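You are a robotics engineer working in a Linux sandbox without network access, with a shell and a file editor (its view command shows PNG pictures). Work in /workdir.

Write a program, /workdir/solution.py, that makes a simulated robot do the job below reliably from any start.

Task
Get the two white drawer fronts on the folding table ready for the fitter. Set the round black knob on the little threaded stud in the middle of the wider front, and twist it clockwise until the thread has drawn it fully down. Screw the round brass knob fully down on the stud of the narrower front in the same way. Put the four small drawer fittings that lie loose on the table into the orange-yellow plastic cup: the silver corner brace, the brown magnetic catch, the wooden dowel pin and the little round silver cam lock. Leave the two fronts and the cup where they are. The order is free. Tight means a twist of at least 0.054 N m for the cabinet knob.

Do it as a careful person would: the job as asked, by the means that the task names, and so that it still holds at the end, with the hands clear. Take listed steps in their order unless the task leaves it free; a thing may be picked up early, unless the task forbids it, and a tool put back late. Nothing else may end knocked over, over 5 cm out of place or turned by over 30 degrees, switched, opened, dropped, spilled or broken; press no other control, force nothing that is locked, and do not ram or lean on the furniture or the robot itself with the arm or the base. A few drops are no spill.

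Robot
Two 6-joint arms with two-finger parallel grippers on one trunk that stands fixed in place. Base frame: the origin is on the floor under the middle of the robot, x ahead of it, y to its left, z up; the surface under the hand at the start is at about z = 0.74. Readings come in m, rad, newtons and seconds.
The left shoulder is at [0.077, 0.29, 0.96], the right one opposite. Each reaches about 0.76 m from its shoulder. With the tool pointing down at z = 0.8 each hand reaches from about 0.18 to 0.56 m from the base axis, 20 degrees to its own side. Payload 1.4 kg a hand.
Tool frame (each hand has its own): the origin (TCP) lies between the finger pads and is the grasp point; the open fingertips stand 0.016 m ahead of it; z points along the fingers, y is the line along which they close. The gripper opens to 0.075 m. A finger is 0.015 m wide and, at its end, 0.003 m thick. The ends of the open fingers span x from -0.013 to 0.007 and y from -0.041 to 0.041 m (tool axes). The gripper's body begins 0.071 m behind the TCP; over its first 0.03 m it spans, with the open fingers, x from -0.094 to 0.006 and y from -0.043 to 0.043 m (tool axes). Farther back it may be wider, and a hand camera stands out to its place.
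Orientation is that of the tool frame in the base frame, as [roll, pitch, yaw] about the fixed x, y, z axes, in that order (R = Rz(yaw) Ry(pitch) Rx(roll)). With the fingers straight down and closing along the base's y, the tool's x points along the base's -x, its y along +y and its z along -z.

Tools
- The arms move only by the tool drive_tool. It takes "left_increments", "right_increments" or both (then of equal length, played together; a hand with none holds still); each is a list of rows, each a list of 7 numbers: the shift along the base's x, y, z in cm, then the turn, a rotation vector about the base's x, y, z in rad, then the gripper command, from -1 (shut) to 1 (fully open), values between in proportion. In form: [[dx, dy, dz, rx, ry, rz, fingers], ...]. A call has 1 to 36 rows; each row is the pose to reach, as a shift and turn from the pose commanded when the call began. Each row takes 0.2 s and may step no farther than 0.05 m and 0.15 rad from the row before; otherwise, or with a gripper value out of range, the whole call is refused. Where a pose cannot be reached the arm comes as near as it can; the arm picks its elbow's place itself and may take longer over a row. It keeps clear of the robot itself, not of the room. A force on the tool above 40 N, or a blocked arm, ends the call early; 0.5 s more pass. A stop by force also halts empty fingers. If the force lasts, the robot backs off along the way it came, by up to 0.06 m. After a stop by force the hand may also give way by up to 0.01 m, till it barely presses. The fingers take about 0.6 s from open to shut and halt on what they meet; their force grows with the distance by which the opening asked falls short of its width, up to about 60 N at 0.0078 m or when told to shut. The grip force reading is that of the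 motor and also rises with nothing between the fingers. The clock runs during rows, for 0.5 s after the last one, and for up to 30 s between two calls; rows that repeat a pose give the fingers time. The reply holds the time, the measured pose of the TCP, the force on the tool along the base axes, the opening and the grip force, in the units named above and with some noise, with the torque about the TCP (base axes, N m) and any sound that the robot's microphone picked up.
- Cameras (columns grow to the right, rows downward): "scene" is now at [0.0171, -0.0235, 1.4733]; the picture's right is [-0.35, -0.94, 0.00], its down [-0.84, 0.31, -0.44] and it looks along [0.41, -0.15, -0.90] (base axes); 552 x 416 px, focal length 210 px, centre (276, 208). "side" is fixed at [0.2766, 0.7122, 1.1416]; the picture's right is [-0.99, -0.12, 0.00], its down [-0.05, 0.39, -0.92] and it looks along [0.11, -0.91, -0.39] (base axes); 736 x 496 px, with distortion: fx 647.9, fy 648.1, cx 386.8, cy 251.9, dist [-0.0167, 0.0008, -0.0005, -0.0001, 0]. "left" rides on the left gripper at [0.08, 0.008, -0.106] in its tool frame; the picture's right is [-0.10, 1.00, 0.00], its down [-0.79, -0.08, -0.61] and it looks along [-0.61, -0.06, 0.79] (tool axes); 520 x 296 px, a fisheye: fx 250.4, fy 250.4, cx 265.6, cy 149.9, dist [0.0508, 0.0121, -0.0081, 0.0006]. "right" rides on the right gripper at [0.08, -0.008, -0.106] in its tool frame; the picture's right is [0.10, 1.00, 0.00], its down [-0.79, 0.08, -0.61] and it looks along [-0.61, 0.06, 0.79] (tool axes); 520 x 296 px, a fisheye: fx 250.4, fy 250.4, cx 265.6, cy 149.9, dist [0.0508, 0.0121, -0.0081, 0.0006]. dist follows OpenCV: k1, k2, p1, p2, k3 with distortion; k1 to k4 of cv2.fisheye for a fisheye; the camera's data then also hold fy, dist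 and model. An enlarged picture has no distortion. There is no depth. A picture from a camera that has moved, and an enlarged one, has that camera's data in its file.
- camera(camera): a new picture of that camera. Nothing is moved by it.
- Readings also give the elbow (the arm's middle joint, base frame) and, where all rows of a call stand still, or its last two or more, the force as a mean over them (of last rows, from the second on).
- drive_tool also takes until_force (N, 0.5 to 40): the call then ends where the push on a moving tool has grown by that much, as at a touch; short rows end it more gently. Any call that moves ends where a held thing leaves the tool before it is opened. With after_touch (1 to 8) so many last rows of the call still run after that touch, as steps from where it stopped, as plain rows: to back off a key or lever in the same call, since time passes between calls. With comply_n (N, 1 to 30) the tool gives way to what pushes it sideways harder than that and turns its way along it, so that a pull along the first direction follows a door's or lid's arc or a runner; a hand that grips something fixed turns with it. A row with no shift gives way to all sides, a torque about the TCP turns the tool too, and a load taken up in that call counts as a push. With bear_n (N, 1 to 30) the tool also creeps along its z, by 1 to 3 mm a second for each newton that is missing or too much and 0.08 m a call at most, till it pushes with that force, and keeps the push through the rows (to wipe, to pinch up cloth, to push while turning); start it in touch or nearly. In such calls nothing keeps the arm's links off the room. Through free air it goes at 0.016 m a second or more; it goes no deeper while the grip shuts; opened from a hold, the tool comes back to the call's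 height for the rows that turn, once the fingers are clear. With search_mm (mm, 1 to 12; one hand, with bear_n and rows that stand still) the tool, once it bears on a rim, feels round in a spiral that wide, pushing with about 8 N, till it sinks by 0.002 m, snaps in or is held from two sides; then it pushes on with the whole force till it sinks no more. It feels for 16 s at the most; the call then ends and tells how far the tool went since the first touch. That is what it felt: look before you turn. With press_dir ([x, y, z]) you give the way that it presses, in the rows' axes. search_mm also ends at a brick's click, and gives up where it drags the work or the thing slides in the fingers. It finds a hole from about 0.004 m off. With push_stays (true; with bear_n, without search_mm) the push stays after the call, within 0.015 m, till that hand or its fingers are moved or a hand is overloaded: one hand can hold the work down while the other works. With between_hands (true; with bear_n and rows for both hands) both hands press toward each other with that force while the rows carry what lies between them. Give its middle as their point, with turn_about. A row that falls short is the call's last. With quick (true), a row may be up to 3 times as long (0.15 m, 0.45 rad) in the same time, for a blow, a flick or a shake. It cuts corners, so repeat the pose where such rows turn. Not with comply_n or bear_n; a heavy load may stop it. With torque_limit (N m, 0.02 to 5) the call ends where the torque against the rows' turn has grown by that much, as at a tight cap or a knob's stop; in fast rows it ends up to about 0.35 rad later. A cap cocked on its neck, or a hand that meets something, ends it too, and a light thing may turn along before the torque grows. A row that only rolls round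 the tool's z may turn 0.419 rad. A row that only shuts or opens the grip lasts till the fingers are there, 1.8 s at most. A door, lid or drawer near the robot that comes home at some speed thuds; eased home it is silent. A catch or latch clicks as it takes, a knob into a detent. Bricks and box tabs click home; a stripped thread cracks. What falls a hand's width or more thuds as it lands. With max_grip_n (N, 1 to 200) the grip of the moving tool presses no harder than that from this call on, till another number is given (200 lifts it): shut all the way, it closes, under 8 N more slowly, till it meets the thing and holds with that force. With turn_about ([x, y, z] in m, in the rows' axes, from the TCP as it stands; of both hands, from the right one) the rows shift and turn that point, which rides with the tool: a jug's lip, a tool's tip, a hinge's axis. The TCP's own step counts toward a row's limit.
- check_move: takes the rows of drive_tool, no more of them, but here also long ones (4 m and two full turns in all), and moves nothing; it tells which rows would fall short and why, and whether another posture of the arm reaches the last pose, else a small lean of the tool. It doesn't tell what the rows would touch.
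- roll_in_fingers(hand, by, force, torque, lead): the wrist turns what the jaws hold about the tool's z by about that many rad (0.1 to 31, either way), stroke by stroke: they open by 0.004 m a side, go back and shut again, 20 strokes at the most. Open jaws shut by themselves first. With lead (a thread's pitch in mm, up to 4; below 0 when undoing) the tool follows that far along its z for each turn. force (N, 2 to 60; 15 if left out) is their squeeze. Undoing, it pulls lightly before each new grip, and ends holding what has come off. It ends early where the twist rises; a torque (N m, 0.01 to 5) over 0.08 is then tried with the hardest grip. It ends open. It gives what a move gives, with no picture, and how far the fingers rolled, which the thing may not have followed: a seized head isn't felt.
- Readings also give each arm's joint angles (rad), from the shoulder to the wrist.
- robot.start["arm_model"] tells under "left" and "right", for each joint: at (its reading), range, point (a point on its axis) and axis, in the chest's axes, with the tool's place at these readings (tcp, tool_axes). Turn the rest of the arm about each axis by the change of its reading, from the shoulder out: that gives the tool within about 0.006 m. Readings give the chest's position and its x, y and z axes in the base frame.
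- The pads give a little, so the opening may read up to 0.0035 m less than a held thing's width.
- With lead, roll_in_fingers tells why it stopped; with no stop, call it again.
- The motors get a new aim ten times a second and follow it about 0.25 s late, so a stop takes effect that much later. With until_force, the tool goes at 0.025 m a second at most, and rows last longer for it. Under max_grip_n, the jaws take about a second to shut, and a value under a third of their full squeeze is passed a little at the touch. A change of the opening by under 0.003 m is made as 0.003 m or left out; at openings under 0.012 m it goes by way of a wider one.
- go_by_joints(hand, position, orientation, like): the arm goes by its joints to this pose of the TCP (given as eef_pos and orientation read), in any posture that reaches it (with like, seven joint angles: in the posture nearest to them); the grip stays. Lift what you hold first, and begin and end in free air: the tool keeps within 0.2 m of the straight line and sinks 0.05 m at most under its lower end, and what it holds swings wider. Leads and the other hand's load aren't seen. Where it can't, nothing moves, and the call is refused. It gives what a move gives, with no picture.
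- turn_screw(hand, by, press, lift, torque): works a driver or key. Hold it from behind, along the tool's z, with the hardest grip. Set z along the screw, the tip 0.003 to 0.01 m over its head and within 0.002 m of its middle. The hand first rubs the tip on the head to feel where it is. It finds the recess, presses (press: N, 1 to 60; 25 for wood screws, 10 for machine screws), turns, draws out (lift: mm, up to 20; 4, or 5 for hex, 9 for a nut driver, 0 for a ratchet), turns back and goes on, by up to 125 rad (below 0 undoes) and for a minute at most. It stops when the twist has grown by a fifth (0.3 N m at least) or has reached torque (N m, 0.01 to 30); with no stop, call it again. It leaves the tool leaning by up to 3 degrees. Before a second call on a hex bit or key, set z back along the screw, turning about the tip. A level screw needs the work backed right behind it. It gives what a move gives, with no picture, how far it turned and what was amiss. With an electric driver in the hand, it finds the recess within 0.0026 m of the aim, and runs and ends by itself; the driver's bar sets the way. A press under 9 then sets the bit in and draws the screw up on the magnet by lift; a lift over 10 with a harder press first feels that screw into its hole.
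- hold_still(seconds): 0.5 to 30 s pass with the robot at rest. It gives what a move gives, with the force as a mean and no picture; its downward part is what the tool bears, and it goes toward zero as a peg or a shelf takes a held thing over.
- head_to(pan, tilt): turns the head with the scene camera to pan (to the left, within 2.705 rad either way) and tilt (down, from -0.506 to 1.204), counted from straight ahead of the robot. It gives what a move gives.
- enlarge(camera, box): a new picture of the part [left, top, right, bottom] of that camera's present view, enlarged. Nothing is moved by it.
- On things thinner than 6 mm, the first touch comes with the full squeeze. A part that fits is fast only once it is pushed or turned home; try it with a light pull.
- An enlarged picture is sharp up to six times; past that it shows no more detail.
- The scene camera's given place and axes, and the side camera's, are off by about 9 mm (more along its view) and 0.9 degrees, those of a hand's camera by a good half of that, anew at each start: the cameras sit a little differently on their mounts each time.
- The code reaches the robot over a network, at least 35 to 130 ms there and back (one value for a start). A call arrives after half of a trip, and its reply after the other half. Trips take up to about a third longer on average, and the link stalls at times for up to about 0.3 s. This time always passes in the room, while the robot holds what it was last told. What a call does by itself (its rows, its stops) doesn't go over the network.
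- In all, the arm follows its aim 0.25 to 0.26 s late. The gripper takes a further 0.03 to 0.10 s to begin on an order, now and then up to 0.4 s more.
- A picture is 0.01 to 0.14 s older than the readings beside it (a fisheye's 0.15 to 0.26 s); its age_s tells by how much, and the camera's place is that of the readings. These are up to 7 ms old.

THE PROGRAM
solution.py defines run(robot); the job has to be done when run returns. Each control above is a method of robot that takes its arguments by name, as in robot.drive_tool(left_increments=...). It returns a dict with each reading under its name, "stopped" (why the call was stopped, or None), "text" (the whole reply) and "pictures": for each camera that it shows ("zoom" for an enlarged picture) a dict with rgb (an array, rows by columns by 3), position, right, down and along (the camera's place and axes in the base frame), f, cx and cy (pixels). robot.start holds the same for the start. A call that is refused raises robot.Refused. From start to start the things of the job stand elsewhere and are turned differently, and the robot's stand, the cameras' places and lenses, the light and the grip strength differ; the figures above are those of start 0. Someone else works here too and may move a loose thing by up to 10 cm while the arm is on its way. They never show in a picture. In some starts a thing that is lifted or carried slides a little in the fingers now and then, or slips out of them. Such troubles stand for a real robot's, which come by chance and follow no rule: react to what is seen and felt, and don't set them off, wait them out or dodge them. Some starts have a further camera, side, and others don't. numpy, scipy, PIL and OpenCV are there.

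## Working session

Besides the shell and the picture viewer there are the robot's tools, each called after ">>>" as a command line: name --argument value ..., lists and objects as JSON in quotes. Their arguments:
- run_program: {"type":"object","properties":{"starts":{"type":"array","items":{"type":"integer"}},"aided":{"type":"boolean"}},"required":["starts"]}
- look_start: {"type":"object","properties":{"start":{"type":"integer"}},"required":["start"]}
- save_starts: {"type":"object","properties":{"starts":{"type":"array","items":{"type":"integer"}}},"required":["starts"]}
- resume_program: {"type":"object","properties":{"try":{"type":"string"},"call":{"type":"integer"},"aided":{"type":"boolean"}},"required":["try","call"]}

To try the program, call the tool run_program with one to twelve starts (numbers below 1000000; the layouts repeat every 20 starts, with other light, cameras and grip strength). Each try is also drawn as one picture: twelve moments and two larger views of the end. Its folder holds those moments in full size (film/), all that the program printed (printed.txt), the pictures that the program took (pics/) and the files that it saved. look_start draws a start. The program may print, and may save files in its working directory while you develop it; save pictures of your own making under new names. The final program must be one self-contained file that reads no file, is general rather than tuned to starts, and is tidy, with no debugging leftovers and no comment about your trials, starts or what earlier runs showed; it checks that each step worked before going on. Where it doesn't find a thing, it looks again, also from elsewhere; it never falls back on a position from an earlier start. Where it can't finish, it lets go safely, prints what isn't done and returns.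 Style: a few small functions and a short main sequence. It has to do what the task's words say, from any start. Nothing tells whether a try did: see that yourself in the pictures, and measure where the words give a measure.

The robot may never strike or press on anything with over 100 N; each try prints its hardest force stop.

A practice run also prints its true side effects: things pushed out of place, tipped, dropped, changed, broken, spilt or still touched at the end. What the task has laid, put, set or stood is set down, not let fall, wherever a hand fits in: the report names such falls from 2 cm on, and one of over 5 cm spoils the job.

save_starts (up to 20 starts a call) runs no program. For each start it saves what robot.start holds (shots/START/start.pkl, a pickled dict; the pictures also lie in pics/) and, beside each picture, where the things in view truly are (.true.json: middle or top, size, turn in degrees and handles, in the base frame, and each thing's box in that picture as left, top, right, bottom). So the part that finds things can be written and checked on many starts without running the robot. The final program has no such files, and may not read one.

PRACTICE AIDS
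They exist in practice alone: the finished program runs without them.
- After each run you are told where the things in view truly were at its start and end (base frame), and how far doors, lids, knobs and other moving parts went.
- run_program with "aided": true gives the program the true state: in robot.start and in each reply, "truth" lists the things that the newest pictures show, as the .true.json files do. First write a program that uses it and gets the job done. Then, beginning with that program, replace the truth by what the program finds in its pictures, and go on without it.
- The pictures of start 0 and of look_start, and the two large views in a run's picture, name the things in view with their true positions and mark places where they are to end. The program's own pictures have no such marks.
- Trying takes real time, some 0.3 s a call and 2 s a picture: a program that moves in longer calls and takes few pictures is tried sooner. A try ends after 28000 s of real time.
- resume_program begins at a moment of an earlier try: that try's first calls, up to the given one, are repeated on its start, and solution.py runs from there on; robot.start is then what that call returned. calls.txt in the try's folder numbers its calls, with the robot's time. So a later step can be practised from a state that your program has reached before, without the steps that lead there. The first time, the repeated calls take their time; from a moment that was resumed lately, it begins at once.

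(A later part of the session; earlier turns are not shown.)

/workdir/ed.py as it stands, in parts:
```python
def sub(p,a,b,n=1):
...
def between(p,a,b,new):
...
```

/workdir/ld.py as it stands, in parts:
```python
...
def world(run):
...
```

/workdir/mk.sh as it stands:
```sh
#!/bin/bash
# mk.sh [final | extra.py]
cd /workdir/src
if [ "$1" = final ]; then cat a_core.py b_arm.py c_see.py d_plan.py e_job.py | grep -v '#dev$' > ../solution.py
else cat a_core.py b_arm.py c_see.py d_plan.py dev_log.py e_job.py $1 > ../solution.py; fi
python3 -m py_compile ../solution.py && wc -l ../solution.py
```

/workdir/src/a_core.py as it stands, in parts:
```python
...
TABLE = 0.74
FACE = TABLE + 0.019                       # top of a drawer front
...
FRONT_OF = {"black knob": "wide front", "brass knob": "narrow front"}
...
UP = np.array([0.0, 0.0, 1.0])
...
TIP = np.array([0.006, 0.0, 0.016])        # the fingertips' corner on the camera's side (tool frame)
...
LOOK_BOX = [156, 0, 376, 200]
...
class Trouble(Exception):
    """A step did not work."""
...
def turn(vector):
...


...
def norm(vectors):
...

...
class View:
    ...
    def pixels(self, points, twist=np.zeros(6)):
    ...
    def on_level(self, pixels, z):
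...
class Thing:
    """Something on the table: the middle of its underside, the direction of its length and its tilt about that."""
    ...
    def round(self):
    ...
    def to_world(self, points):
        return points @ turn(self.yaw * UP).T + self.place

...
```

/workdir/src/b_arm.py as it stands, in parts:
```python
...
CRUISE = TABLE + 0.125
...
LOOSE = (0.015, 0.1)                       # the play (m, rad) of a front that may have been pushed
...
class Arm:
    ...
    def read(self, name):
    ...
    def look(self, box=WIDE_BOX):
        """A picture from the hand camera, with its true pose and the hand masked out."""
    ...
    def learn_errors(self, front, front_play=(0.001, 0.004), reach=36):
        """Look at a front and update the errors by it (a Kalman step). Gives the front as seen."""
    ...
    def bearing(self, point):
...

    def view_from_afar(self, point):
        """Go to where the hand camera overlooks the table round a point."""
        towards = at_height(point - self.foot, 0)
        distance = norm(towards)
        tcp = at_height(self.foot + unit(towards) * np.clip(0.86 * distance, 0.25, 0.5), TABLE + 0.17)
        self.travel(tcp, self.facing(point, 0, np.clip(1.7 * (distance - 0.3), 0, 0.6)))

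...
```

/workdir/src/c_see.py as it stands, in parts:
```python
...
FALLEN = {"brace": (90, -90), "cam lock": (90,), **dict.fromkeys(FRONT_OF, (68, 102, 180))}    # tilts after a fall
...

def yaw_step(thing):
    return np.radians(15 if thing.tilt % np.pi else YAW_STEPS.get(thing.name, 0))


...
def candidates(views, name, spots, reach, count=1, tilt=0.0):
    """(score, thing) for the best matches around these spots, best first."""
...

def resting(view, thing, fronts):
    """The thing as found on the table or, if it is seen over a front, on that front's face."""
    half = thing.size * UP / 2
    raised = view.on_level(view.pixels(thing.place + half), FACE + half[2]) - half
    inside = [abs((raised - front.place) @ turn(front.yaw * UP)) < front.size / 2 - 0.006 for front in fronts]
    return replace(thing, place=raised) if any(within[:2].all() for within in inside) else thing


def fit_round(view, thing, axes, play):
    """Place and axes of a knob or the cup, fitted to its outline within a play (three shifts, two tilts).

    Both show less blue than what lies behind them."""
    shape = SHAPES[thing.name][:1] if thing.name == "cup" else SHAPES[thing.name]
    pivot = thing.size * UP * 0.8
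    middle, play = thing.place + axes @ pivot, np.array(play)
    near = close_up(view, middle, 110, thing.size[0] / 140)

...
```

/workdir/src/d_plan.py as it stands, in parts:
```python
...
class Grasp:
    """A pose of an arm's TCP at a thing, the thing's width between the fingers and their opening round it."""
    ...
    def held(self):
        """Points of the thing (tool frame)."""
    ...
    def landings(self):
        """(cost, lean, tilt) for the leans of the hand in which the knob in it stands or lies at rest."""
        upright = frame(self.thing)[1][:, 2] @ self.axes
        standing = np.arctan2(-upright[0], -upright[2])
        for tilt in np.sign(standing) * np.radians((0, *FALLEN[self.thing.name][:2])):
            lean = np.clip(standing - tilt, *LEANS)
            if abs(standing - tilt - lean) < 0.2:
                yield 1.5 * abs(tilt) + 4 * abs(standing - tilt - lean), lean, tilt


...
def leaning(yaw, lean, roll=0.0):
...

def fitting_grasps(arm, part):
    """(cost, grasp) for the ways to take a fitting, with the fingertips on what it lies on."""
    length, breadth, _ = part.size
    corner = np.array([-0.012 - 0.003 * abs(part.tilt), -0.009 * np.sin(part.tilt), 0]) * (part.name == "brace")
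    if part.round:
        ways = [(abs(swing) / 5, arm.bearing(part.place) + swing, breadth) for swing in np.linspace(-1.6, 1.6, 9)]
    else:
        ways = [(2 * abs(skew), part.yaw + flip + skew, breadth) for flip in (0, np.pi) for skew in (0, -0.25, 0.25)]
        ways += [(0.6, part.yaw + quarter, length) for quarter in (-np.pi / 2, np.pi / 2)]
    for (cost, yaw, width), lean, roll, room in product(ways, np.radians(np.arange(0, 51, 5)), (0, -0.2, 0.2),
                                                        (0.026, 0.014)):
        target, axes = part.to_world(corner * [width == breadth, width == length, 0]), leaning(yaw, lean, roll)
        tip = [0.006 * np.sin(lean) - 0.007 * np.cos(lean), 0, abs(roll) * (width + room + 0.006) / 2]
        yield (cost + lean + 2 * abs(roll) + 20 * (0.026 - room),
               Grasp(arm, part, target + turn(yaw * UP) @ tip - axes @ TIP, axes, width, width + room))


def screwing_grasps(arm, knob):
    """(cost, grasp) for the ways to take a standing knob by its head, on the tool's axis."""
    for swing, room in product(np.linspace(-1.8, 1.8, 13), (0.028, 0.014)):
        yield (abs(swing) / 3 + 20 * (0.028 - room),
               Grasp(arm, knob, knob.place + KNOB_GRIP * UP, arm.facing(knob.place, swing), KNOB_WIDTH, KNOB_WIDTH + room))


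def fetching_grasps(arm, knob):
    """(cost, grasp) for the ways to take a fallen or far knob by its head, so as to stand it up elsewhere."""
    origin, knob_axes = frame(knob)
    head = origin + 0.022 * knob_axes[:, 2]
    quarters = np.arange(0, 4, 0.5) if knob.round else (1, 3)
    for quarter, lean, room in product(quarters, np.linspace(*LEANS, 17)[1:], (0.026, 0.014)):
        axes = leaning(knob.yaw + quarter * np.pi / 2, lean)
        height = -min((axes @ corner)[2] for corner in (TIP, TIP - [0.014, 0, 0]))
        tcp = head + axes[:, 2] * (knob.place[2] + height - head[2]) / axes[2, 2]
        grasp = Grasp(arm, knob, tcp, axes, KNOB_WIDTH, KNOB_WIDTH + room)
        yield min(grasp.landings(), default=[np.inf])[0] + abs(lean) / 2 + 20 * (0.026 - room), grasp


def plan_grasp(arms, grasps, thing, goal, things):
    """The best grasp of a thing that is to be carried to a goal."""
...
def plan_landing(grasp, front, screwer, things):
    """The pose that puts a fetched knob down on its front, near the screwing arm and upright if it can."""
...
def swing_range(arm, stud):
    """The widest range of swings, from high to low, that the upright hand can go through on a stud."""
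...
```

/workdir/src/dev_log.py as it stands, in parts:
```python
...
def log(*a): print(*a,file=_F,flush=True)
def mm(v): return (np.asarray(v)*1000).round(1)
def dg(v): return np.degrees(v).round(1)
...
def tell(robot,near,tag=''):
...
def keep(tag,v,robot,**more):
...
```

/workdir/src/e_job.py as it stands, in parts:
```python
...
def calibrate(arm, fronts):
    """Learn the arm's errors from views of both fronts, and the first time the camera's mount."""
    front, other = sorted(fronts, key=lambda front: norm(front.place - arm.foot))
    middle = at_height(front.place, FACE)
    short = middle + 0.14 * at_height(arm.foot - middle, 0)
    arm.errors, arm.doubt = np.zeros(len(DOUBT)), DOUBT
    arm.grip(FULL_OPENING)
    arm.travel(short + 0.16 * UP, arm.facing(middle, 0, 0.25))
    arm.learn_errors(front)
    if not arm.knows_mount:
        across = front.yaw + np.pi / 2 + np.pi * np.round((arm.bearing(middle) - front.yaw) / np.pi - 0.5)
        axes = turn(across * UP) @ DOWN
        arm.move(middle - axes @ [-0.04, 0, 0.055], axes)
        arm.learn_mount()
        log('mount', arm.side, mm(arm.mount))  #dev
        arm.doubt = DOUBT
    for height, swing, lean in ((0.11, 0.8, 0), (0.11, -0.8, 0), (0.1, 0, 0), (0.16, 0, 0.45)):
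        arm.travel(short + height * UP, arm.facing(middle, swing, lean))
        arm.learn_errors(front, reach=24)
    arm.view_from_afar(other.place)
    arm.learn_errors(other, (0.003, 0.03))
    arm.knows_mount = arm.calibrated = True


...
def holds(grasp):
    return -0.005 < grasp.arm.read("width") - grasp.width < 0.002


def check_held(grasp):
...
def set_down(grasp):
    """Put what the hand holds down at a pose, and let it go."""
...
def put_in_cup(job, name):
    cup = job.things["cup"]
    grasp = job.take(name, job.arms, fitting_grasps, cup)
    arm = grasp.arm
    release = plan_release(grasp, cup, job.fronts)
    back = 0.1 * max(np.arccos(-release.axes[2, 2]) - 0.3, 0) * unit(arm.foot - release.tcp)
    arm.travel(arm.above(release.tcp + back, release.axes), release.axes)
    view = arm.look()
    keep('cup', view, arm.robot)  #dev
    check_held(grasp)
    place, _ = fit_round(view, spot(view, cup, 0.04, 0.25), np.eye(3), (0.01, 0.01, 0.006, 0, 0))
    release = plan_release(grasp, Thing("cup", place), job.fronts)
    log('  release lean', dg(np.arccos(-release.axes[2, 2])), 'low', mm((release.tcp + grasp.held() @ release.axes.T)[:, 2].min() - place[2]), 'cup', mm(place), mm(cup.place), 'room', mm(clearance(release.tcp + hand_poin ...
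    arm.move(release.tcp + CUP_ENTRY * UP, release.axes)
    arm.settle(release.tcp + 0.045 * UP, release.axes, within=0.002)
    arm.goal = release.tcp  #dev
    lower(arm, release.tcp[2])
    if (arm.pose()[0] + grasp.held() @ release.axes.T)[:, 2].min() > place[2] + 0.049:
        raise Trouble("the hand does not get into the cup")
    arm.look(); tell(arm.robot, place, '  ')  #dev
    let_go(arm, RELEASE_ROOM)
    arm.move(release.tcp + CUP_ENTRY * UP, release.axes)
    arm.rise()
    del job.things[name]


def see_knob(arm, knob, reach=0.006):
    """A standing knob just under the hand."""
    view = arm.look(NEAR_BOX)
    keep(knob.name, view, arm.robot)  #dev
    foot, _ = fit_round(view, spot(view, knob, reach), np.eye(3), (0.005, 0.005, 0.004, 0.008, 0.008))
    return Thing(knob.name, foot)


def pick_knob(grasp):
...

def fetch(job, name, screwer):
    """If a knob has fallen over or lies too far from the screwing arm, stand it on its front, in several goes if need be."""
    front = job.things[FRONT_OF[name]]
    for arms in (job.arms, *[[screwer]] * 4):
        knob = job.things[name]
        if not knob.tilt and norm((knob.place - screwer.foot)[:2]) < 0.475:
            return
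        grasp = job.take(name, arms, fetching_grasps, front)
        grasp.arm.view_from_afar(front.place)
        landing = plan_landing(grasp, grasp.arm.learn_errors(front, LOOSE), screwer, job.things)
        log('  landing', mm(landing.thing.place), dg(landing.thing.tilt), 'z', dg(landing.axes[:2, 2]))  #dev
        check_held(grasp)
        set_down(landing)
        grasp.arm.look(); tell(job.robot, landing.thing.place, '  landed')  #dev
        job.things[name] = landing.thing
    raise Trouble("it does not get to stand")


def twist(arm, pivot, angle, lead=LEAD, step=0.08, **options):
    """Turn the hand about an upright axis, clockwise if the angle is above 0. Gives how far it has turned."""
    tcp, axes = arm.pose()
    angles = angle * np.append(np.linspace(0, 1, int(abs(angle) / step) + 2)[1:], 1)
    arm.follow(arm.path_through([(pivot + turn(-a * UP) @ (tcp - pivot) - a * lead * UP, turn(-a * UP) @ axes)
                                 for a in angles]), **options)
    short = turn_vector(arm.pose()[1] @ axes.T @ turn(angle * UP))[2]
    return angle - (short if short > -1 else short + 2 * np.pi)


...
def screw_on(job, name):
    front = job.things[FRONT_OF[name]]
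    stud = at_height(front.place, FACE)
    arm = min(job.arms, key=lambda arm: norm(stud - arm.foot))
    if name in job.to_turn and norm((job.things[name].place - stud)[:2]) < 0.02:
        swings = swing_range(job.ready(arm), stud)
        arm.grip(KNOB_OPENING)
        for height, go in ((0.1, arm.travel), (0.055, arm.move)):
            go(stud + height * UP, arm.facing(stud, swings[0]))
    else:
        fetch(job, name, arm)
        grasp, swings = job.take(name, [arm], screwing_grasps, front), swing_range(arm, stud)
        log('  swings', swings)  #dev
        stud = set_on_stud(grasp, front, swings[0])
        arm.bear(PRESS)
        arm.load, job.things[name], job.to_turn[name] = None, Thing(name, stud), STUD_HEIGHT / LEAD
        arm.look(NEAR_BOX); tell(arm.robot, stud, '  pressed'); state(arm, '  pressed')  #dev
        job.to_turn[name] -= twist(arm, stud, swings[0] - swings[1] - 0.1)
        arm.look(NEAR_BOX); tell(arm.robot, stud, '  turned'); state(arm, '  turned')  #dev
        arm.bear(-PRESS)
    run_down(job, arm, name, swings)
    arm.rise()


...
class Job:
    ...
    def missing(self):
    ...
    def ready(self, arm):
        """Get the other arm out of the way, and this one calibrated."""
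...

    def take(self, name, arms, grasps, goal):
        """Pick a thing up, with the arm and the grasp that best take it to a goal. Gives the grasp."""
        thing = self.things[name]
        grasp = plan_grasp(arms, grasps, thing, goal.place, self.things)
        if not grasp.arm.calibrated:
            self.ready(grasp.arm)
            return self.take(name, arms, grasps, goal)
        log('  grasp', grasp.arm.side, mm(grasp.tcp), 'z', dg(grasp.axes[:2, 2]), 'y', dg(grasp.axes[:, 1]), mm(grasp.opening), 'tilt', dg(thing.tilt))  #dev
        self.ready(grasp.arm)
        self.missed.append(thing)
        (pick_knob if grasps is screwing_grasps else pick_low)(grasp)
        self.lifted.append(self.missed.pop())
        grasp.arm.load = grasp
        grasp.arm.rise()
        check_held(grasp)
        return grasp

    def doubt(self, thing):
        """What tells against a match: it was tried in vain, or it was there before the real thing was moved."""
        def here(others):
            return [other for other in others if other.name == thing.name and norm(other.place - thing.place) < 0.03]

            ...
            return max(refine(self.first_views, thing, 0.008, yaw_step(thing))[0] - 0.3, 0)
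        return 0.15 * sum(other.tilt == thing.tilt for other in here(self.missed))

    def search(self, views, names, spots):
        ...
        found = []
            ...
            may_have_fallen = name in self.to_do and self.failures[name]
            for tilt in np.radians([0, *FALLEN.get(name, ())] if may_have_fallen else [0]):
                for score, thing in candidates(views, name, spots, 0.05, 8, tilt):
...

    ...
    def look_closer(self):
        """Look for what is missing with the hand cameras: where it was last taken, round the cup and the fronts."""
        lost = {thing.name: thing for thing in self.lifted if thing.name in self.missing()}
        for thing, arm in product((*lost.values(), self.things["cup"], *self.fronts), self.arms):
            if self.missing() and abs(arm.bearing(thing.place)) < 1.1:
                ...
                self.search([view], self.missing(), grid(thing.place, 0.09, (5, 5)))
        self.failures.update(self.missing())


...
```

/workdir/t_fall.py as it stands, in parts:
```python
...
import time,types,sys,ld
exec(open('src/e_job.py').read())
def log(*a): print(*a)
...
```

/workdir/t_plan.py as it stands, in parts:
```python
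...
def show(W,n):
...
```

View /tmp/m.png

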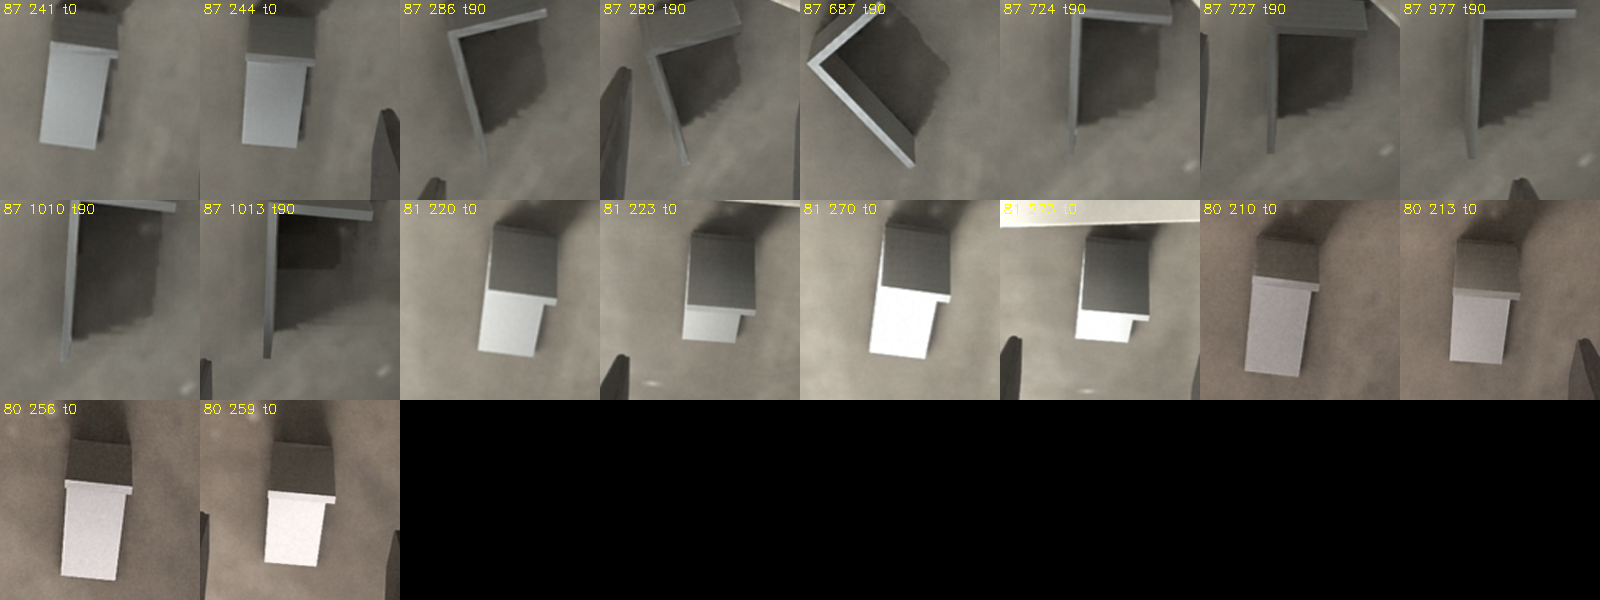

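```bash
cd /workdir && for r in 016_start91 016_start93 012_start71 011_start51 011_start53 016_start84; do echo "-- $r"; grep  -A14 "release lean" runs/$r/dev.txt | grep "release lean\|^   *# \|^  # " | sed "s/'//g" | cut -c1-230 | grep -v "drive_tool" | head -8; done
```

```text
-- 016_start91
  release lean 52.0 low 23.0 cup [669.4  29.7 744. ] [666.9  33.9 740. ] room 8.2
   # 65 [(parts , [0.66, 0.04, 0.77], 0.0, 0, 0.74), (dowel , [0.67, 0.029, 0.764], -25.0, 21, 0.752)]
  release lean 56.0 low 34.0 cup [670.4  35.9 743.1] [666.9  34.7 740. ] room 9.6
   # 181 [(parts , [0.66, 0.04, 0.77], 0.0, 0, 0.74), (magnet, [0.661, 0.048, 0.778], 29.0, 15, 0.766), (dowel , [0.67, 0.029, 0.749], -27.0, 0, 0.744)]
  release lean 56.0 low 34.0 cup [669.7  34.5 742.9] [665.4  33.7 740. ] room 6.8
   # 265 [(corner, [0.676, 0.051, 0.793], 29.0, 25, 0.779), (parts , [0.66, 0.04, 0.77], 0.0, 0, 0.74), (magnet, [0.649, 0.051, 0.752], 35.0, 90, 0.744), (dowel , [0.667, 0.022, 0.749], -16.0, 0, 0.744)]
-- 016_start93
  release lean 52.0 low 23.0 cup [611.7 -60.2 743.1] [610.9 -57.3 740. ] room 7.9
   # 65 [(parts , [0.61, -0.06, 0.77], 0.0, 0, 0.74), (dowel , [0.624, -0.071, 0.777], -33.0, 23, 0.765)]
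  release lean 32.0 low 12.0 cup [610.1 -58.5 744.4] [609.5 -58.4 740. ] room 8.6
   # 188 [(parts , [0.61, -0.06, 0.77], 0.0, 0, 0.74), (magnet, [0.622, -0.056, 0.765], 24.0, 12, 0.754), (dowel , [0.611, -0.063, 0.749], -39.0, 1, 0.744)]
  release lean 32.0 low 17.0 cup [610.7 -57.8 745. ] [608.6 -57.4 740. ] room 8.4
-- 012_start71
  release lean 44.0 low 17.0 cup [644.4  42.4 744.9] [641.5  47.3 740. ] room 10.3
   # 63 [(parts , [0.66, 0.04, 0.77], 0.0, 0, 0.74), (dowel , [0.668, 0.032, 0.765], -24.0, 19, 0.754)]
  release lean 44.0 low 17.0 cup [644.1  43.2 745.2] [641.5  47.3 740. ] room 8.9
   # 104 [(parts , [0.66, 0.04, 0.77], 0.0, 0, 0.74), (dowel , [0.671, 0.031, 0.749], -24.0, 0, 0.744), (cam lo, [0.674, 0.034, 0.762], -16.0, 19, 0.754)]
  release lean 56.0 low 29.0 cup [644.1  48.8 744.6] [641.5  47.3 740. ] room 9.2
   # 171 [(parts , [0.66, 0.04, 0.77], 0.0, 0, 0.74), (magnet, [0.672, 0.049, 0.776], 31.0, 20, 0.762), (dowel , [0.668, 0.026, 0.749], -22.0, 0, 0.744), (cam lo, [0.675, 0.04, 0.751], -22.0, 90, 0.743)]
  release lean 56.0 low 34.0 cup [645.7  49.4 743.9] [641.5  47.3 740. ] room 6.8
   # 211 [(corner, [0.683, 0.056, 0.789], 32.0, 26, 0.775), (parts , [0.66, 0.041, 0.77], 0.0, 0, 0.74), (magnet, [0.655, 0.058, 0.752], 4.0, 90, 0.744), (dowel , [0.667, 0.025, 0.749], -21.0, 0, 0.744), (cam lo, [0.682, 0.036, 0.
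-- 011_start51
  release lean 40.0 low 19.0 cup [670.   36.9 743.6] [667.9  40.9 740. ] room 8.9
   # 64 [(parts , [0.66, 0.04, 0.77], 0.0, 0, 0.74), (dowel , [0.661, 0.041, 0.76], -23.0, 13, 0.751)]
  release lean 44.0 low 19.0 cup [669.3  37.4 744.2] [667.9  40.9 740. ] room 9.9
   # 99 [(parts , [0.66, 0.04, 0.77], 0.0, 0, 0.74), (dowel , [0.666, 0.048, 0.748], -22.0, 90, 0.744), (cam lo, [0.678, 0.033, 0.771], -16.0, 19, 0.763)]
  release lean 52.0 low 19.0 cup [665.7  51.2 745. ] [663.2  51.  740. ] room 2.2
   # 230 [(corner, [0.674, 0.06, 0.777], 15.0, 24, 0.762), (parts , [0.656, 0.045, 0.77], 1.0, 0, 0.74), (dowel , [0.66, 0.058, 0.748], -20.0, 90, 0.744), (cam lo, [0.674, 0.029, 0.75], -24.0, 0, 0.744)]
  release lean 56.0 low 30.0 cup [657.9  58.4 743.6] [663.2  51.  740. ] room 9.5
   # 669 [(corner, [0.653, 0.068, 0.752], 2.0, 90, 0.744), (parts , [0.65, 0.056, 0.77], 4.0, 0, 0.74), (magnet, [0.655, 0.064, 0.779], 32.0, 6, 0.771), (dowel , [0.632, 0.038, 0.748], -49.0, 90, 0.744), (cam lo, [0.67, 0.038, 0.7
-- 011_start53
  release lean 52.0 low 19.0 cup [607.1 -66.3 743.9] [605.2 -62.8 740. ] room 5.5
   # 66 [(parts , [0.61, -0.06, 0.77], 0.0, 0, 0.74), (dowel , [0.623, -0.074, 0.769], -34.0, 21, 0.757)]
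  release lean 52.0 low 19.0 cup [607.9 -65.8 743.8] [605.2 -62.8 740. ] room 6.7
   # 99 [(parts , [0.61, -0.06, 0.77], 0.0, 0, 0.74), (dowel , [0.614, -0.066, 0.749], -6.0, 0, 0.744), (cam lo, [0.628, -0.073, 0.768], -13.0, 27, 0.758)]
  release lean 32.0 low 13.0 cup [607.6 -63.1 743.4] [605.2 -62.8 740. ] room 9.1
   # 155 [(parts , [0.61, -0.06, 0.77], 0.0, 0, 0.74), (magnet, [0.613, -0.059, 0.764], 23.0, 11, 0.754), (dowel , [0.613, -0.063, 0.749], -3.0, 2, 0.744), (cam lo, [0.609, -0.078, 0.751], 138.0, 90, 0.742)]
  release lean 28.0 low 19.0 cup [607.5 -62.8 743.2] [605.2 -62.8 740. ] room 8.1
   # 189 [(corner, [0.615, -0.059, 0.766], 23.0, 13, 0.756), (parts , [0.61, -0.06, 0.77], 0.0, 0, 0.74), (magnet, [0.611, -0.046, 0.75], 2.0, 0, 0.744), (dowel , [0.615, -0.067, 0.749], 1.0, 0, 0.744), (cam lo, [0.61, -0.081, 0.7
-- 016_start84
  release lean 28.0 low 8.0 cup [ 609.6 -103.7  742. ] [ 607.2 -101.1  740. ] room 10.5
   # 65 [(parts , [0.61, -0.11, 0.77], 0.0, 0, 0.74), (dowel , [0.61, -0.11, 0.757], 19.0, 12, 0.748)]
  release lean 56.0 low 34.0 cup [ 608.  -102.6  745.6] [ 606.7 -101.4  740. ] room 8.2
   # 174 [(parts , [0.61, -0.11, 0.77], 0.0, 0, 0.74), (dowel , [0.611, -0.11, 0.749], 33.0, 0, 0.744), (cam lo, [0.624, -0.12, 0.773], 95.0, 145, 0.762)]
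  release lean 28.0 low 8.0 cup [ 613.4 -102.2  740.1] [ 608.  -103.3  740. ] room 7.8
   # 268 [(parts , [0.611, -0.111, 0.77], 0.0, 0, 0.74), (magnet, [0.609, -0.11, 0.763], 19.0, 1, 0.756), (dowel , [0.611, -0.109, 0.749], 35.0, 0, 0.744), (cam lo, [0.627, -0.119, 0.75], 122.0, 178, 0.744)]
  release lean 28.0 low 17.0 cup [612.4 -97.7 743.1] [ 610.1 -102.1  740. ] room 6.4
   # 350 [(corner, [0.632, -0.102, 0.781], 5.0, 82, 0.768), (parts , [0.611, -0.111, 0.77], 0.0, 0, 0.74), (magnet, [0.611, -0.108, 0.76], 19.0, 1, 0.754), (dowel , [0.613, -0.108, 0.749], 35.0, 1, 0.744), (cam lo, [0.626, -0.12, 
```

```bash
cd /workdir && grep -B8 -A1 "TROUBLE.*stud" runs/016_start81/dev.txt | sed "s/'//g" | cut -c1-220; grep -h "spot stud" runs/01[0-6]*/dev.txt | awk '{print $3}' | sort -n | head -12 | tr '\n' ' '; echo; grep -h "round b" runs/01[0-2]*/dev.txt | tr -d '[]' | awk '{print ($6<0?-$6:$6)}' | sort -n | tail -12 | tr '\n' ' '; cat runs/016_start81/printed.txt
```

```text
    settled 6 [0.9 0.3 1.9] [ 4.1 -1.2 -4.4]
  gripped # 721 t 1607.4 tcp [319.4 320.2 753.8] z [-0.3  0.1] j6 0.023 F [ 2.1  0.9 28. ] T [ 0.19 -0.2  -0.06] w 0.0306 21.4
  swings [ 1.8 -1.8]
   surprise 1.0
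   learn [2.2 0.5 0.4] [-0.5  0.1  0.1] rest [ 2.2 -0.1  0.1] [-0.3  0.1  0.1]
    settled 3 [-0.5 -0.4 -0.1] [1.5 1.5 1.7]
  stud [445.6 196.4 759.3] # 731 [(small , [0.45, 0.19, 0.749], 90.0, 0, 0.74), (cabine, [0.448, 0.184, 0.818], 133.0, 179, 0.803)]
   spot stud 0.17 [-4.4 -0.8] 0.0
TROUBLE brass knob the stud is not where it was 731
  down 1.0 3.5 # 735 t 1633.9 tcp [319.  318.9 755.7] z [-0.1 -0.1] j6 0.038 F [-0.7 -1.9  4.7] T [ 0.08 -0.01 -0.01] w 0.0306 21.2
0.17 0.34 0.34 0.35 0.36 0.36 0.38 0.4 0.41 0.41 0.44 0.44 
4.9 5. 5.1 5.1 5.3 5.4 5.4 5.4 5.4 5.4 5.9 6.1 cam lock: dropped for practice 0.030
brace: dropped for practice 0.070
black knob: dropped for practice 0.076
brass knob: dropped for practice 0.079
brass knob: stopped in row 8 (left hand): the held thing left the tool; the commanded pose is now the measured one
brass knob: the brass knob is not where it was
brass knob: the stud is not where it was
Not done: black knob.
```

```bash
cd /workdir && python3 - <<'E'
from ed import *
between('c_see.py','def resting','def fit_round','''def resting(view, thing, fronts):
    """The thing as it is seen: on a front's face if it shows over one, else on the table."""
    half = thing.size * UP / 2
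    raised, low = (view.on_level(view.pixels(thing.place + half), z + half[2]) - half for z in (FACE, TABLE))
    inside = [abs((raised - front.place) @ turn(front.yaw * UP)) < front.size / 2 - 0.006 for front in fronts]
    return replace(thing, place=raised if any(within[:2].all() for within in inside) else low)


''')
sub('c_see.py','''def yaw_step(thing):''','''def postures(name):
    return np.radians([0, *FALLEN.get(name, ())])


def yaw_step(thing):''')
sub('b_arm.py','def view_from_afar(self, point):','def overlook(self, point, z=TABLE + 0.17):')
sub('b_arm.py','0.25, 0.5), TABLE + 0.17)','0.25, 0.5), z)')
import re
for f in ('e_job.py',):
    s=open('src/'+f).read().replace('view_from_afar','overlook'); open('src/'+f,'w').write(s)
between('d_plan.py','def fitting_grasps','def screwing_grasps','''def fitting_grasps(arm, part):
    """(cost, grasp) for the ways to take a fitting, with the fingertips on what it lies on."""
    length, breadth, _ = part.size
    across, along = (breadth, [-0.012 * (part.name == "brace"), 0, 0]), (length, [0, 0, 0])    # widths and places
    if part.name == "brace" and part.tilt:                                                  # by one of its legs
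        across, along = (0.003, [0.008, 0.0105 * np.sin(part.tilt), 0]), (0.003, [-0.0185, -0.005 * np.sin(part.tilt), 0])
    if part.round:
        ways = [(abs(swing) / 5, arm.bearing(part.place) + swing, across) for swing in np.linspace(-1.6, 1.6, 9)]
    else:
        ways = [(2 * abs(skew), part.yaw + flip + skew, across) for flip in (0, np.pi) for skew in (0, -0.25, 0.25)]
        ways += [(0.6, part.yaw + quarter, along) for quarter in (-np.pi / 2, np.pi / 2)]
    for (cost, yaw, (width, target)), lean, roll, room in product(ways, np.radians(np.arange(0, 51, 5)),
                                                                  (0, -0.2, 0.2), (0.026, 0.014)):
        axes = leaning(yaw, lean, roll)
        tip = [0.006 * np.sin(lean) - 0.007 * np.cos(lean), 0, abs(roll) * (width + room + 0.006) / 2]
        yield (cost + lean + 2 * abs(roll) + 20 * (0.026 - room),
               Grasp(arm, part, part.to_world(target) + turn(yaw * UP) @ tip - axes @ TIP, axes, width, width + room))


''')
sub('a_core.py','return points @ turn(self.yaw * UP).T + self.place','return np.asarray(points) @ turn(self.yaw * UP).T + self.place')
sub('d_plan.py','''        yield min(grasp.landings(), default=[np.inf])[0] + abs(lean) / 2 + 20 * (0.026 - room), grasp
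''','''        grazing = 3 * max(lean - 0.6, 0)
        yield min(grasp.landings(), default=[np.inf])[0] + abs(lean) / 2 + grazing + 20 * (0.026 - room), grasp
''')
sub('d_plan.py','np.radians((0, *FALLEN[self.thing.name][:2]))','postures(self.thing.name)[:3]')
sub('e_job.py','''    return -0.005 < grasp.arm.read("width") - grasp.width < 0.002
''','''    return max(grasp.width - 0.005, 0.001) < grasp.arm.read("width") < grasp.width + 0.002
''')
sub('e_job.py','place[2] + 0.049','place[2] + 0.045')
sub('e_job.py','''    cup = job.things["cup"]
    grasp = job.take(name, job.arms, fitting_grasps, cup)
''','''    cup = job.things["cup"]
    grasp = job.take(job.look_at(name), job.arms, fitting_grasps, cup)
''')
sub('e_job.py','''(0.005, 0.005, 0.004, 0.008, 0.008))
''','''(0.005, 0.005, 0.004, 0.008, 0.008))
    if foot[2] < knob.place[2] - 0.011:
        raise Trouble("it does not stand on its foot")
''')
between('e_job.py','def fetch','def twist','''def fetch(job, name, screwer):
    """The knob, standing near the screwing arm; one that has fallen over or lies too far is stood on its front."""
    front = job.things[FRONT_OF[name]]
    for arms in (job.arms, *[[screwer]] * 5):
        knob = job.look_at(name)
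        if not knob.tilt and norm((knob.place - screwer.foot)[:2]) < 0.475:
            return knob
        grasp = job.take(knob, arms, fetching_grasps, front)
        grasp.arm.overlook(front.place)
        landing = plan_landing(grasp, grasp.arm.learn_errors(front, LOOSE), screwer, job.things)
        log('  landing', mm(landing.thing.place), dg(landing.thing.tilt), 'z', dg(landing.axes[:2, 2]))  #dev
        check_held(grasp)
        set_down(landing)
        grasp.arm.look(); tell(job.robot, landing.thing.place, '  landed')  #dev
        job.things[name] = landing.thing
    raise Trouble("it does not get to stand")


''')
sub('e_job.py','''        fetch(job, name, arm)
        grasp, swings = job.take(name, [arm], screwing_grasps, front), swing_range(arm, stud)
''','''        grasp, swings = job.take(fetch(job, name, arm), [arm], screwing_grasps, front), swing_range(arm, stud)
''')
between('e_job.py','    def take','        log(\'  grasp\'','''    def look_at(self, name):
        """A thing as last seen or, if it has been handled and so may have fallen, as a hand camera shows it now."""
        thing = self.things[name]
        if all(other.name != name for other in self.lifted + self.missed):
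            return thing
        arm = self.ready(min(self.arms, key=lambda arm: norm(thing.place - arm.foot)))
        arm.overlook(thing.place, CRUISE)
        view = arm.look(LOOK_BOX)
        keep('look ' + name, view, self.robot)  #dev
        found = [pair for tilt in postures(name) for pair in candidates([view], name, [thing.place], 0.04, 1, tilt)]
        log('  look', name, [(round(s, 2), *mm(t.place).round().astype(int).tolist(), round(np.degrees(t.yaw)), round(np.degrees(t.tilt))) for s, t in found]); tell(self.robot, thing.place, '   ')  #dev
        score, seen = max(found, key=lambda pair: pair[0], default=(0, thing))
        if score < 0.35:
            self.missed.append(thing)
            raise Trouble("it is not where it was")
        return resting(view, seen, self.fronts)

    def take(self, thing, arms, grasps, goal):
        """Pick a thing up, with the arm and the grasp that best take it to a goal. Gives the grasp."""
        grasp = plan_grasp(arms, grasps, thing, goal.place, self.things)
        if not grasp.arm.calibrated:
            self.ready(grasp.arm)
            return self.take(thing, arms, grasps, goal)
''')
sub('e_job.py','0.15 * sum(other.tilt == thing.tilt for other in here(self.missed))','0.12 * len(here(self.missed))')
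sub('e_job.py','''            for tilt in np.radians([0, *FALLEN.get(name, ())] if may_have_fallen else [0]):''','''            for tilt in postures(name) if may_have_fallen else [0]:''')
sub('e_job.py','''        self.failures.update(self.missing())
''','''        self.things.update({thing.name: thing for thing in self.missed if thing.name in self.missing()})
        self.failures.update(self.missing())
''')
sub('e_job.py','''        """Look for what is missing with the hand cameras: where it was last taken, round the cup and the fronts."""''',
'''        """Look for what is missing with the hand cameras: where it was last taken, round the cup and the fronts.

        What is not found so is to be looked at once more where it was last tried."""''')
E
grep -n "view_from_afar" -r src | head; cat t_fetch.py | head -40; cat t_plan.py | head -30
```

```text
from ld import *
import time,types,sys,collections
r=types.SimpleNamespace(start=pickle.load(open('shots/0/start.pkl','rb'))); arms=[Arm(r,'left'),Arm(r,'right')]
rng=np.random.default_rng(int(sys.argv[1])); N=0; C=collections.defaultdict(list); t0=time.time()
while N<int(sys.argv[2]):
    st=rng.integers(20); W=world(f'start{st}'); n=str(rng.choice(list(FRONT_OF))); a=rng.uniform(0,7); tilt=rng.choice([68,68,68,102,180])
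    k=W[n]=Thing(n,W[n].place+rng.uniform(0,.14)*np.array([np.cos(a),np.sin(a),0]),rng.uniform(0,7),np.radians(tilt))
    pts=np.vstack(SHAPES[n])@frame(k)[1].T+frame(k)[0]
    if any(o is not k and o.distance(pts).min()<.001 for o in W.values()) or k.place[0]<.17: continue
    N+=1; fr=W[FRONT_OF[n]]; scr=min(arms,key=lambda a:norm(fr.place-a.foot)); out=f'{st} {n} {tilt} {mm(k.place)[:2]} {dg(k.yaw)}:'; cm=1; ok=False
    try:
        for rounds in range(5):
            k=W[n]
            if not k.tilt and norm((k.place-scr.foot)[:2])<0.47: ok=True; break
            g=plan_grasp(arms,fetching_grasps,k,fr.place,W); c=clearance(g.tcp+hand_points(g.opening)@g.axes.T,obstacles(k,W))
            out+=f" | {g.arm.side} {dg(np.arctan2(-g.axes[2,0],-g.axes[2,2]))} clr {mm(c)}"
            p=plan_landing(g,fr,scr,W); c2=clearance(p.tcp+hand_points(g.opening)@p.axes.T,obstacles(p.thing,W)); cm=min(cm,c,c2)
            ax=p.axes@g.axes.T@frame(k)[1][:,2]; assert ax@frame(p.thing)[1][:,2]>np.cos(.21)
            out+=f" -> {dg(np.arctan2(-p.axes[2,0],-p.axes[2,2]))} t{dg(p.thing.tilt)} clr {mm(c2)}"; W[n]=p.thing
    except Trouble as e: out+=str(e)
    C[tilt].append(rounds if ok else 9)
    if not ok or cm<.003: print('ok ' if ok else 'BAD',out)
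for k,v in C.items(): print(k,collections.Counter(v))
print(time.time()-t0)
from ld import *
import time,types,sys
r=types.SimpleNamespace(start=pickle.load(open('shots/0/start.pkl','rb'))); arms=[Arm(r,'left'),Arm(r,'right')]
def show(W,n):
    t=time.time(); oth=[x for k,x in W.items() if k!=n]+[STAND]
    try:
        g=plan_grasp(arms,fitting_grasps,W[n],W['cup'].place,W) if n in FITTINGS else plan_grasp([min(arms,key=lambda a:norm(a.foot-W[FRONT_OF[n]].place))],screwing_grasps,W[n],W[FRONT_OF[n]].place,W); c=clearance(g.tcp+hand_points(g.opening)@g.axes.T,oth)
        s=f"{n:10} {g.arm.side:5} lean {np.degrees(np.arccos(-g.axes[2,2])):.0f} y {g.axes[:,1].round(2)} open {g.opening*1000:.0f} clr {c*1000:.0f}"
        if n in FITTINGS:
            p=plan_release(g,W['cup'],[W['wide front'],W['narrow front']]); pts=p.tcp+np.vstack([g.held(),hand_points(g.width+.01)])@p.axes.T
            c2=clearance(pts,[W['cup'],W['wide front'],W['narrow front']]); c=min(c,c2)
            s+=f" | lean {np.degrees(np.arccos(-p.axes[2,2])):.0f} low {(pts[:len(g.held()),2].min()-TABLE)*1000:.0f} clr {c2*1000:.0f}"
        else: s+=f" swings {swing_range(g.arm,at_height(W[FRONT_OF[n]].place,FACE))}"
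    except Trouble as e: s=f'{n} {e}'; c=-1
    return c,s+f' {time.time()-t:.1f}s'
def corners(t):
    if t.name=='cup': return t.place+lathe((54,5))
    return t.to_world(np.array(list(product(np.linspace(-.5,.5,12),np.linspace(-.5,.5,8),(.3,))))*t.size)
if __name__=='__main__':
  for st in (0,11,16):
    W=world(f'start{st}'); print(st)
    for n in (*FITTINGS,*FRONT_OF): print(show(W,n)[1])
  rng=np.random.default_rng(1); N=bad=0
  while N<int(sys.argv[1]):
    st=rng.integers(20); W=world(f'start{st}'); m=rng.choice(list(W)); a=rng.uniform(0,7); W[m].place=W[m].place+rng.uniform(.05,.1)*np.array([np.cos(a),np.sin(a),0])
    if any(o is not W[m] and (o.overlaps(W[m]) or W[m].overlaps(o) or o.distance(corners(W[m])).min()<.01 or W[m].distance(corners(o)).min()<.01) for o in W.values()) or corners(W[m])[:,0].min()<.19: continue
    N+=1
    todo=[m] if m in (*FITTINGS,*FRONT_OF) else ['brace','cam lock'] if m=='cup' else [k for k in FRONT_OF if FRONT_OF[k]==m]
    res=[show(W,n) for n in todo]; c,s=min(res)
    if c<0.004: bad+=c<0; print(st,m,mm(W[m].place)[:2],s)
```

```bash
cd /workdir && ./mk.sh && (timeout 280 python3 t_fetch.py 3 25 | cut -c1-200 &  cat > t_br.py <<'E'
from t_plan import *
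rng=np.random.default_rng(0)
for i in range(14):
    st=rng.integers(20); W=world(f'start{st}'); n='brace' if i%3 else 'cam lock'
    W[n]=Thing(n,W[n].place+[*rng.normal(0,.008,2),0],rng.uniform(0,7),np.radians(rng.choice(FALLEN[n])))
    if n=='brace': del W['catch']
    print(st,show(W,n)[1])
    g=plan_grasp(arms,fitting_grasps,W[n],W['cup'].place,W); h=g.held(); 
    if n=='brace': print('     long leg y',mm(h[:8,1].mean()),'short leg y',mm(h[8:,1].mean()),'x range',mm(h[:8,0].min()),mm(h[:8,0].max()))
E
timeout 280 python3 t_br.py; wait)
```

```text
1391 ../solution.py
ok  2 brass knob 68 [320.8 163.5] 117.1: | left -17.2 clr 0.0 -> 50.8 t0.0 clr 25.8
68 Counter({1: 9, 2: 5})
180 Counter({3: 6})
102 Counter({2: 5})
3.004321813583374
17 cam lock   left  lean 20 y [-0.12  0.99  0.  ] open 38 clr 44 | lean 48 low 23 clr 7 1.5s
12 brace      right lean 30 y [-0.75  0.66  0.  ] open 17 clr 6 | lean 52 low 29 clr 7 1.0s
     long leg y 2.0 short leg y -3.6 x range -28.5 13.7
14 brace      right lean 15 y [0.54 0.84 0.  ] open 29 clr 19 | lean 28 low 8 clr 14 2.3s
     long leg y -0.0 short leg y 10.5 x range -14.8 28.0
0 cam lock   left  lean 0 y [0.92 0.38 0.  ] open 38 clr 25 | lean 32 low 8 clr 10 2.7s
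16 brace      right lean 0 y [0.86 0.5  0.  ] open 17 clr 11 | lean 8 low 8 clr 11 3.7s
     long leg y 0.0 short leg y 10.5 x range -29.0 11.0
9 brace      right lean 0 y [ 1.   -0.02  0.  ] open 29 clr 32 | lean 28 low 8 clr 16 2.4s
     long leg y -0.0 short leg y -10.5 x range -13.0 27.0
10 cam lock   left  lean 10 y [-0.64  0.77  0.  ] open 38 clr 41 | lean 36 low 12 clr 8 2.3s
12 brace      right lean 35 y [0.16 0.99 0.  ] open 29 clr 20 | lean 56 low 17 clr 7 0.7s
     long leg y -18.5 short leg y 0.0 x range 6.4 18.0
13 brace      right lean 11 y [0.92 0.33 0.2 ] open 29 clr 10 | lean 32 low 8 clr 17 2.1s
     long leg y 0.9 short leg y 11.2 x range -13.0 27.0
10 cam lock   left  lean 10 y [0.06 1.   0.  ] open 38 clr 36 | lean 36 low 12 clr 8 2.4s
1 brace      right lean 11 y [-0.76 -0.62 -0.2 ] open 29 clr 21 | lean 44 low 8 clr 11 1.5s
     long leg y -0.9 short leg y 9.4 x range -13.0 27.0
14 brace      right lean 20 y [0.05 1.   0.  ] open 29 clr 42 | lean 28 low 8 clr 13 2.6s
     long leg y 0.0 short leg y 10.5 x range -15.0 28.1
5 cam lock   left  lean 10 y [0.44 0.9  0.  ] open 38 clr 51 | lean 32 low 8 clr 11 2.8s
4 brace      right lean 20 y [0.15 0.99 0.  ] open 29 clr 39 | lean 28 low 8 clr 11 2.4s
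     long leg y -0.0 short leg y -10.5 x range -15.0 28.1
```

```bash
cd /workdir && ./mk.sh
```

```text
1391 ../solution.py
```

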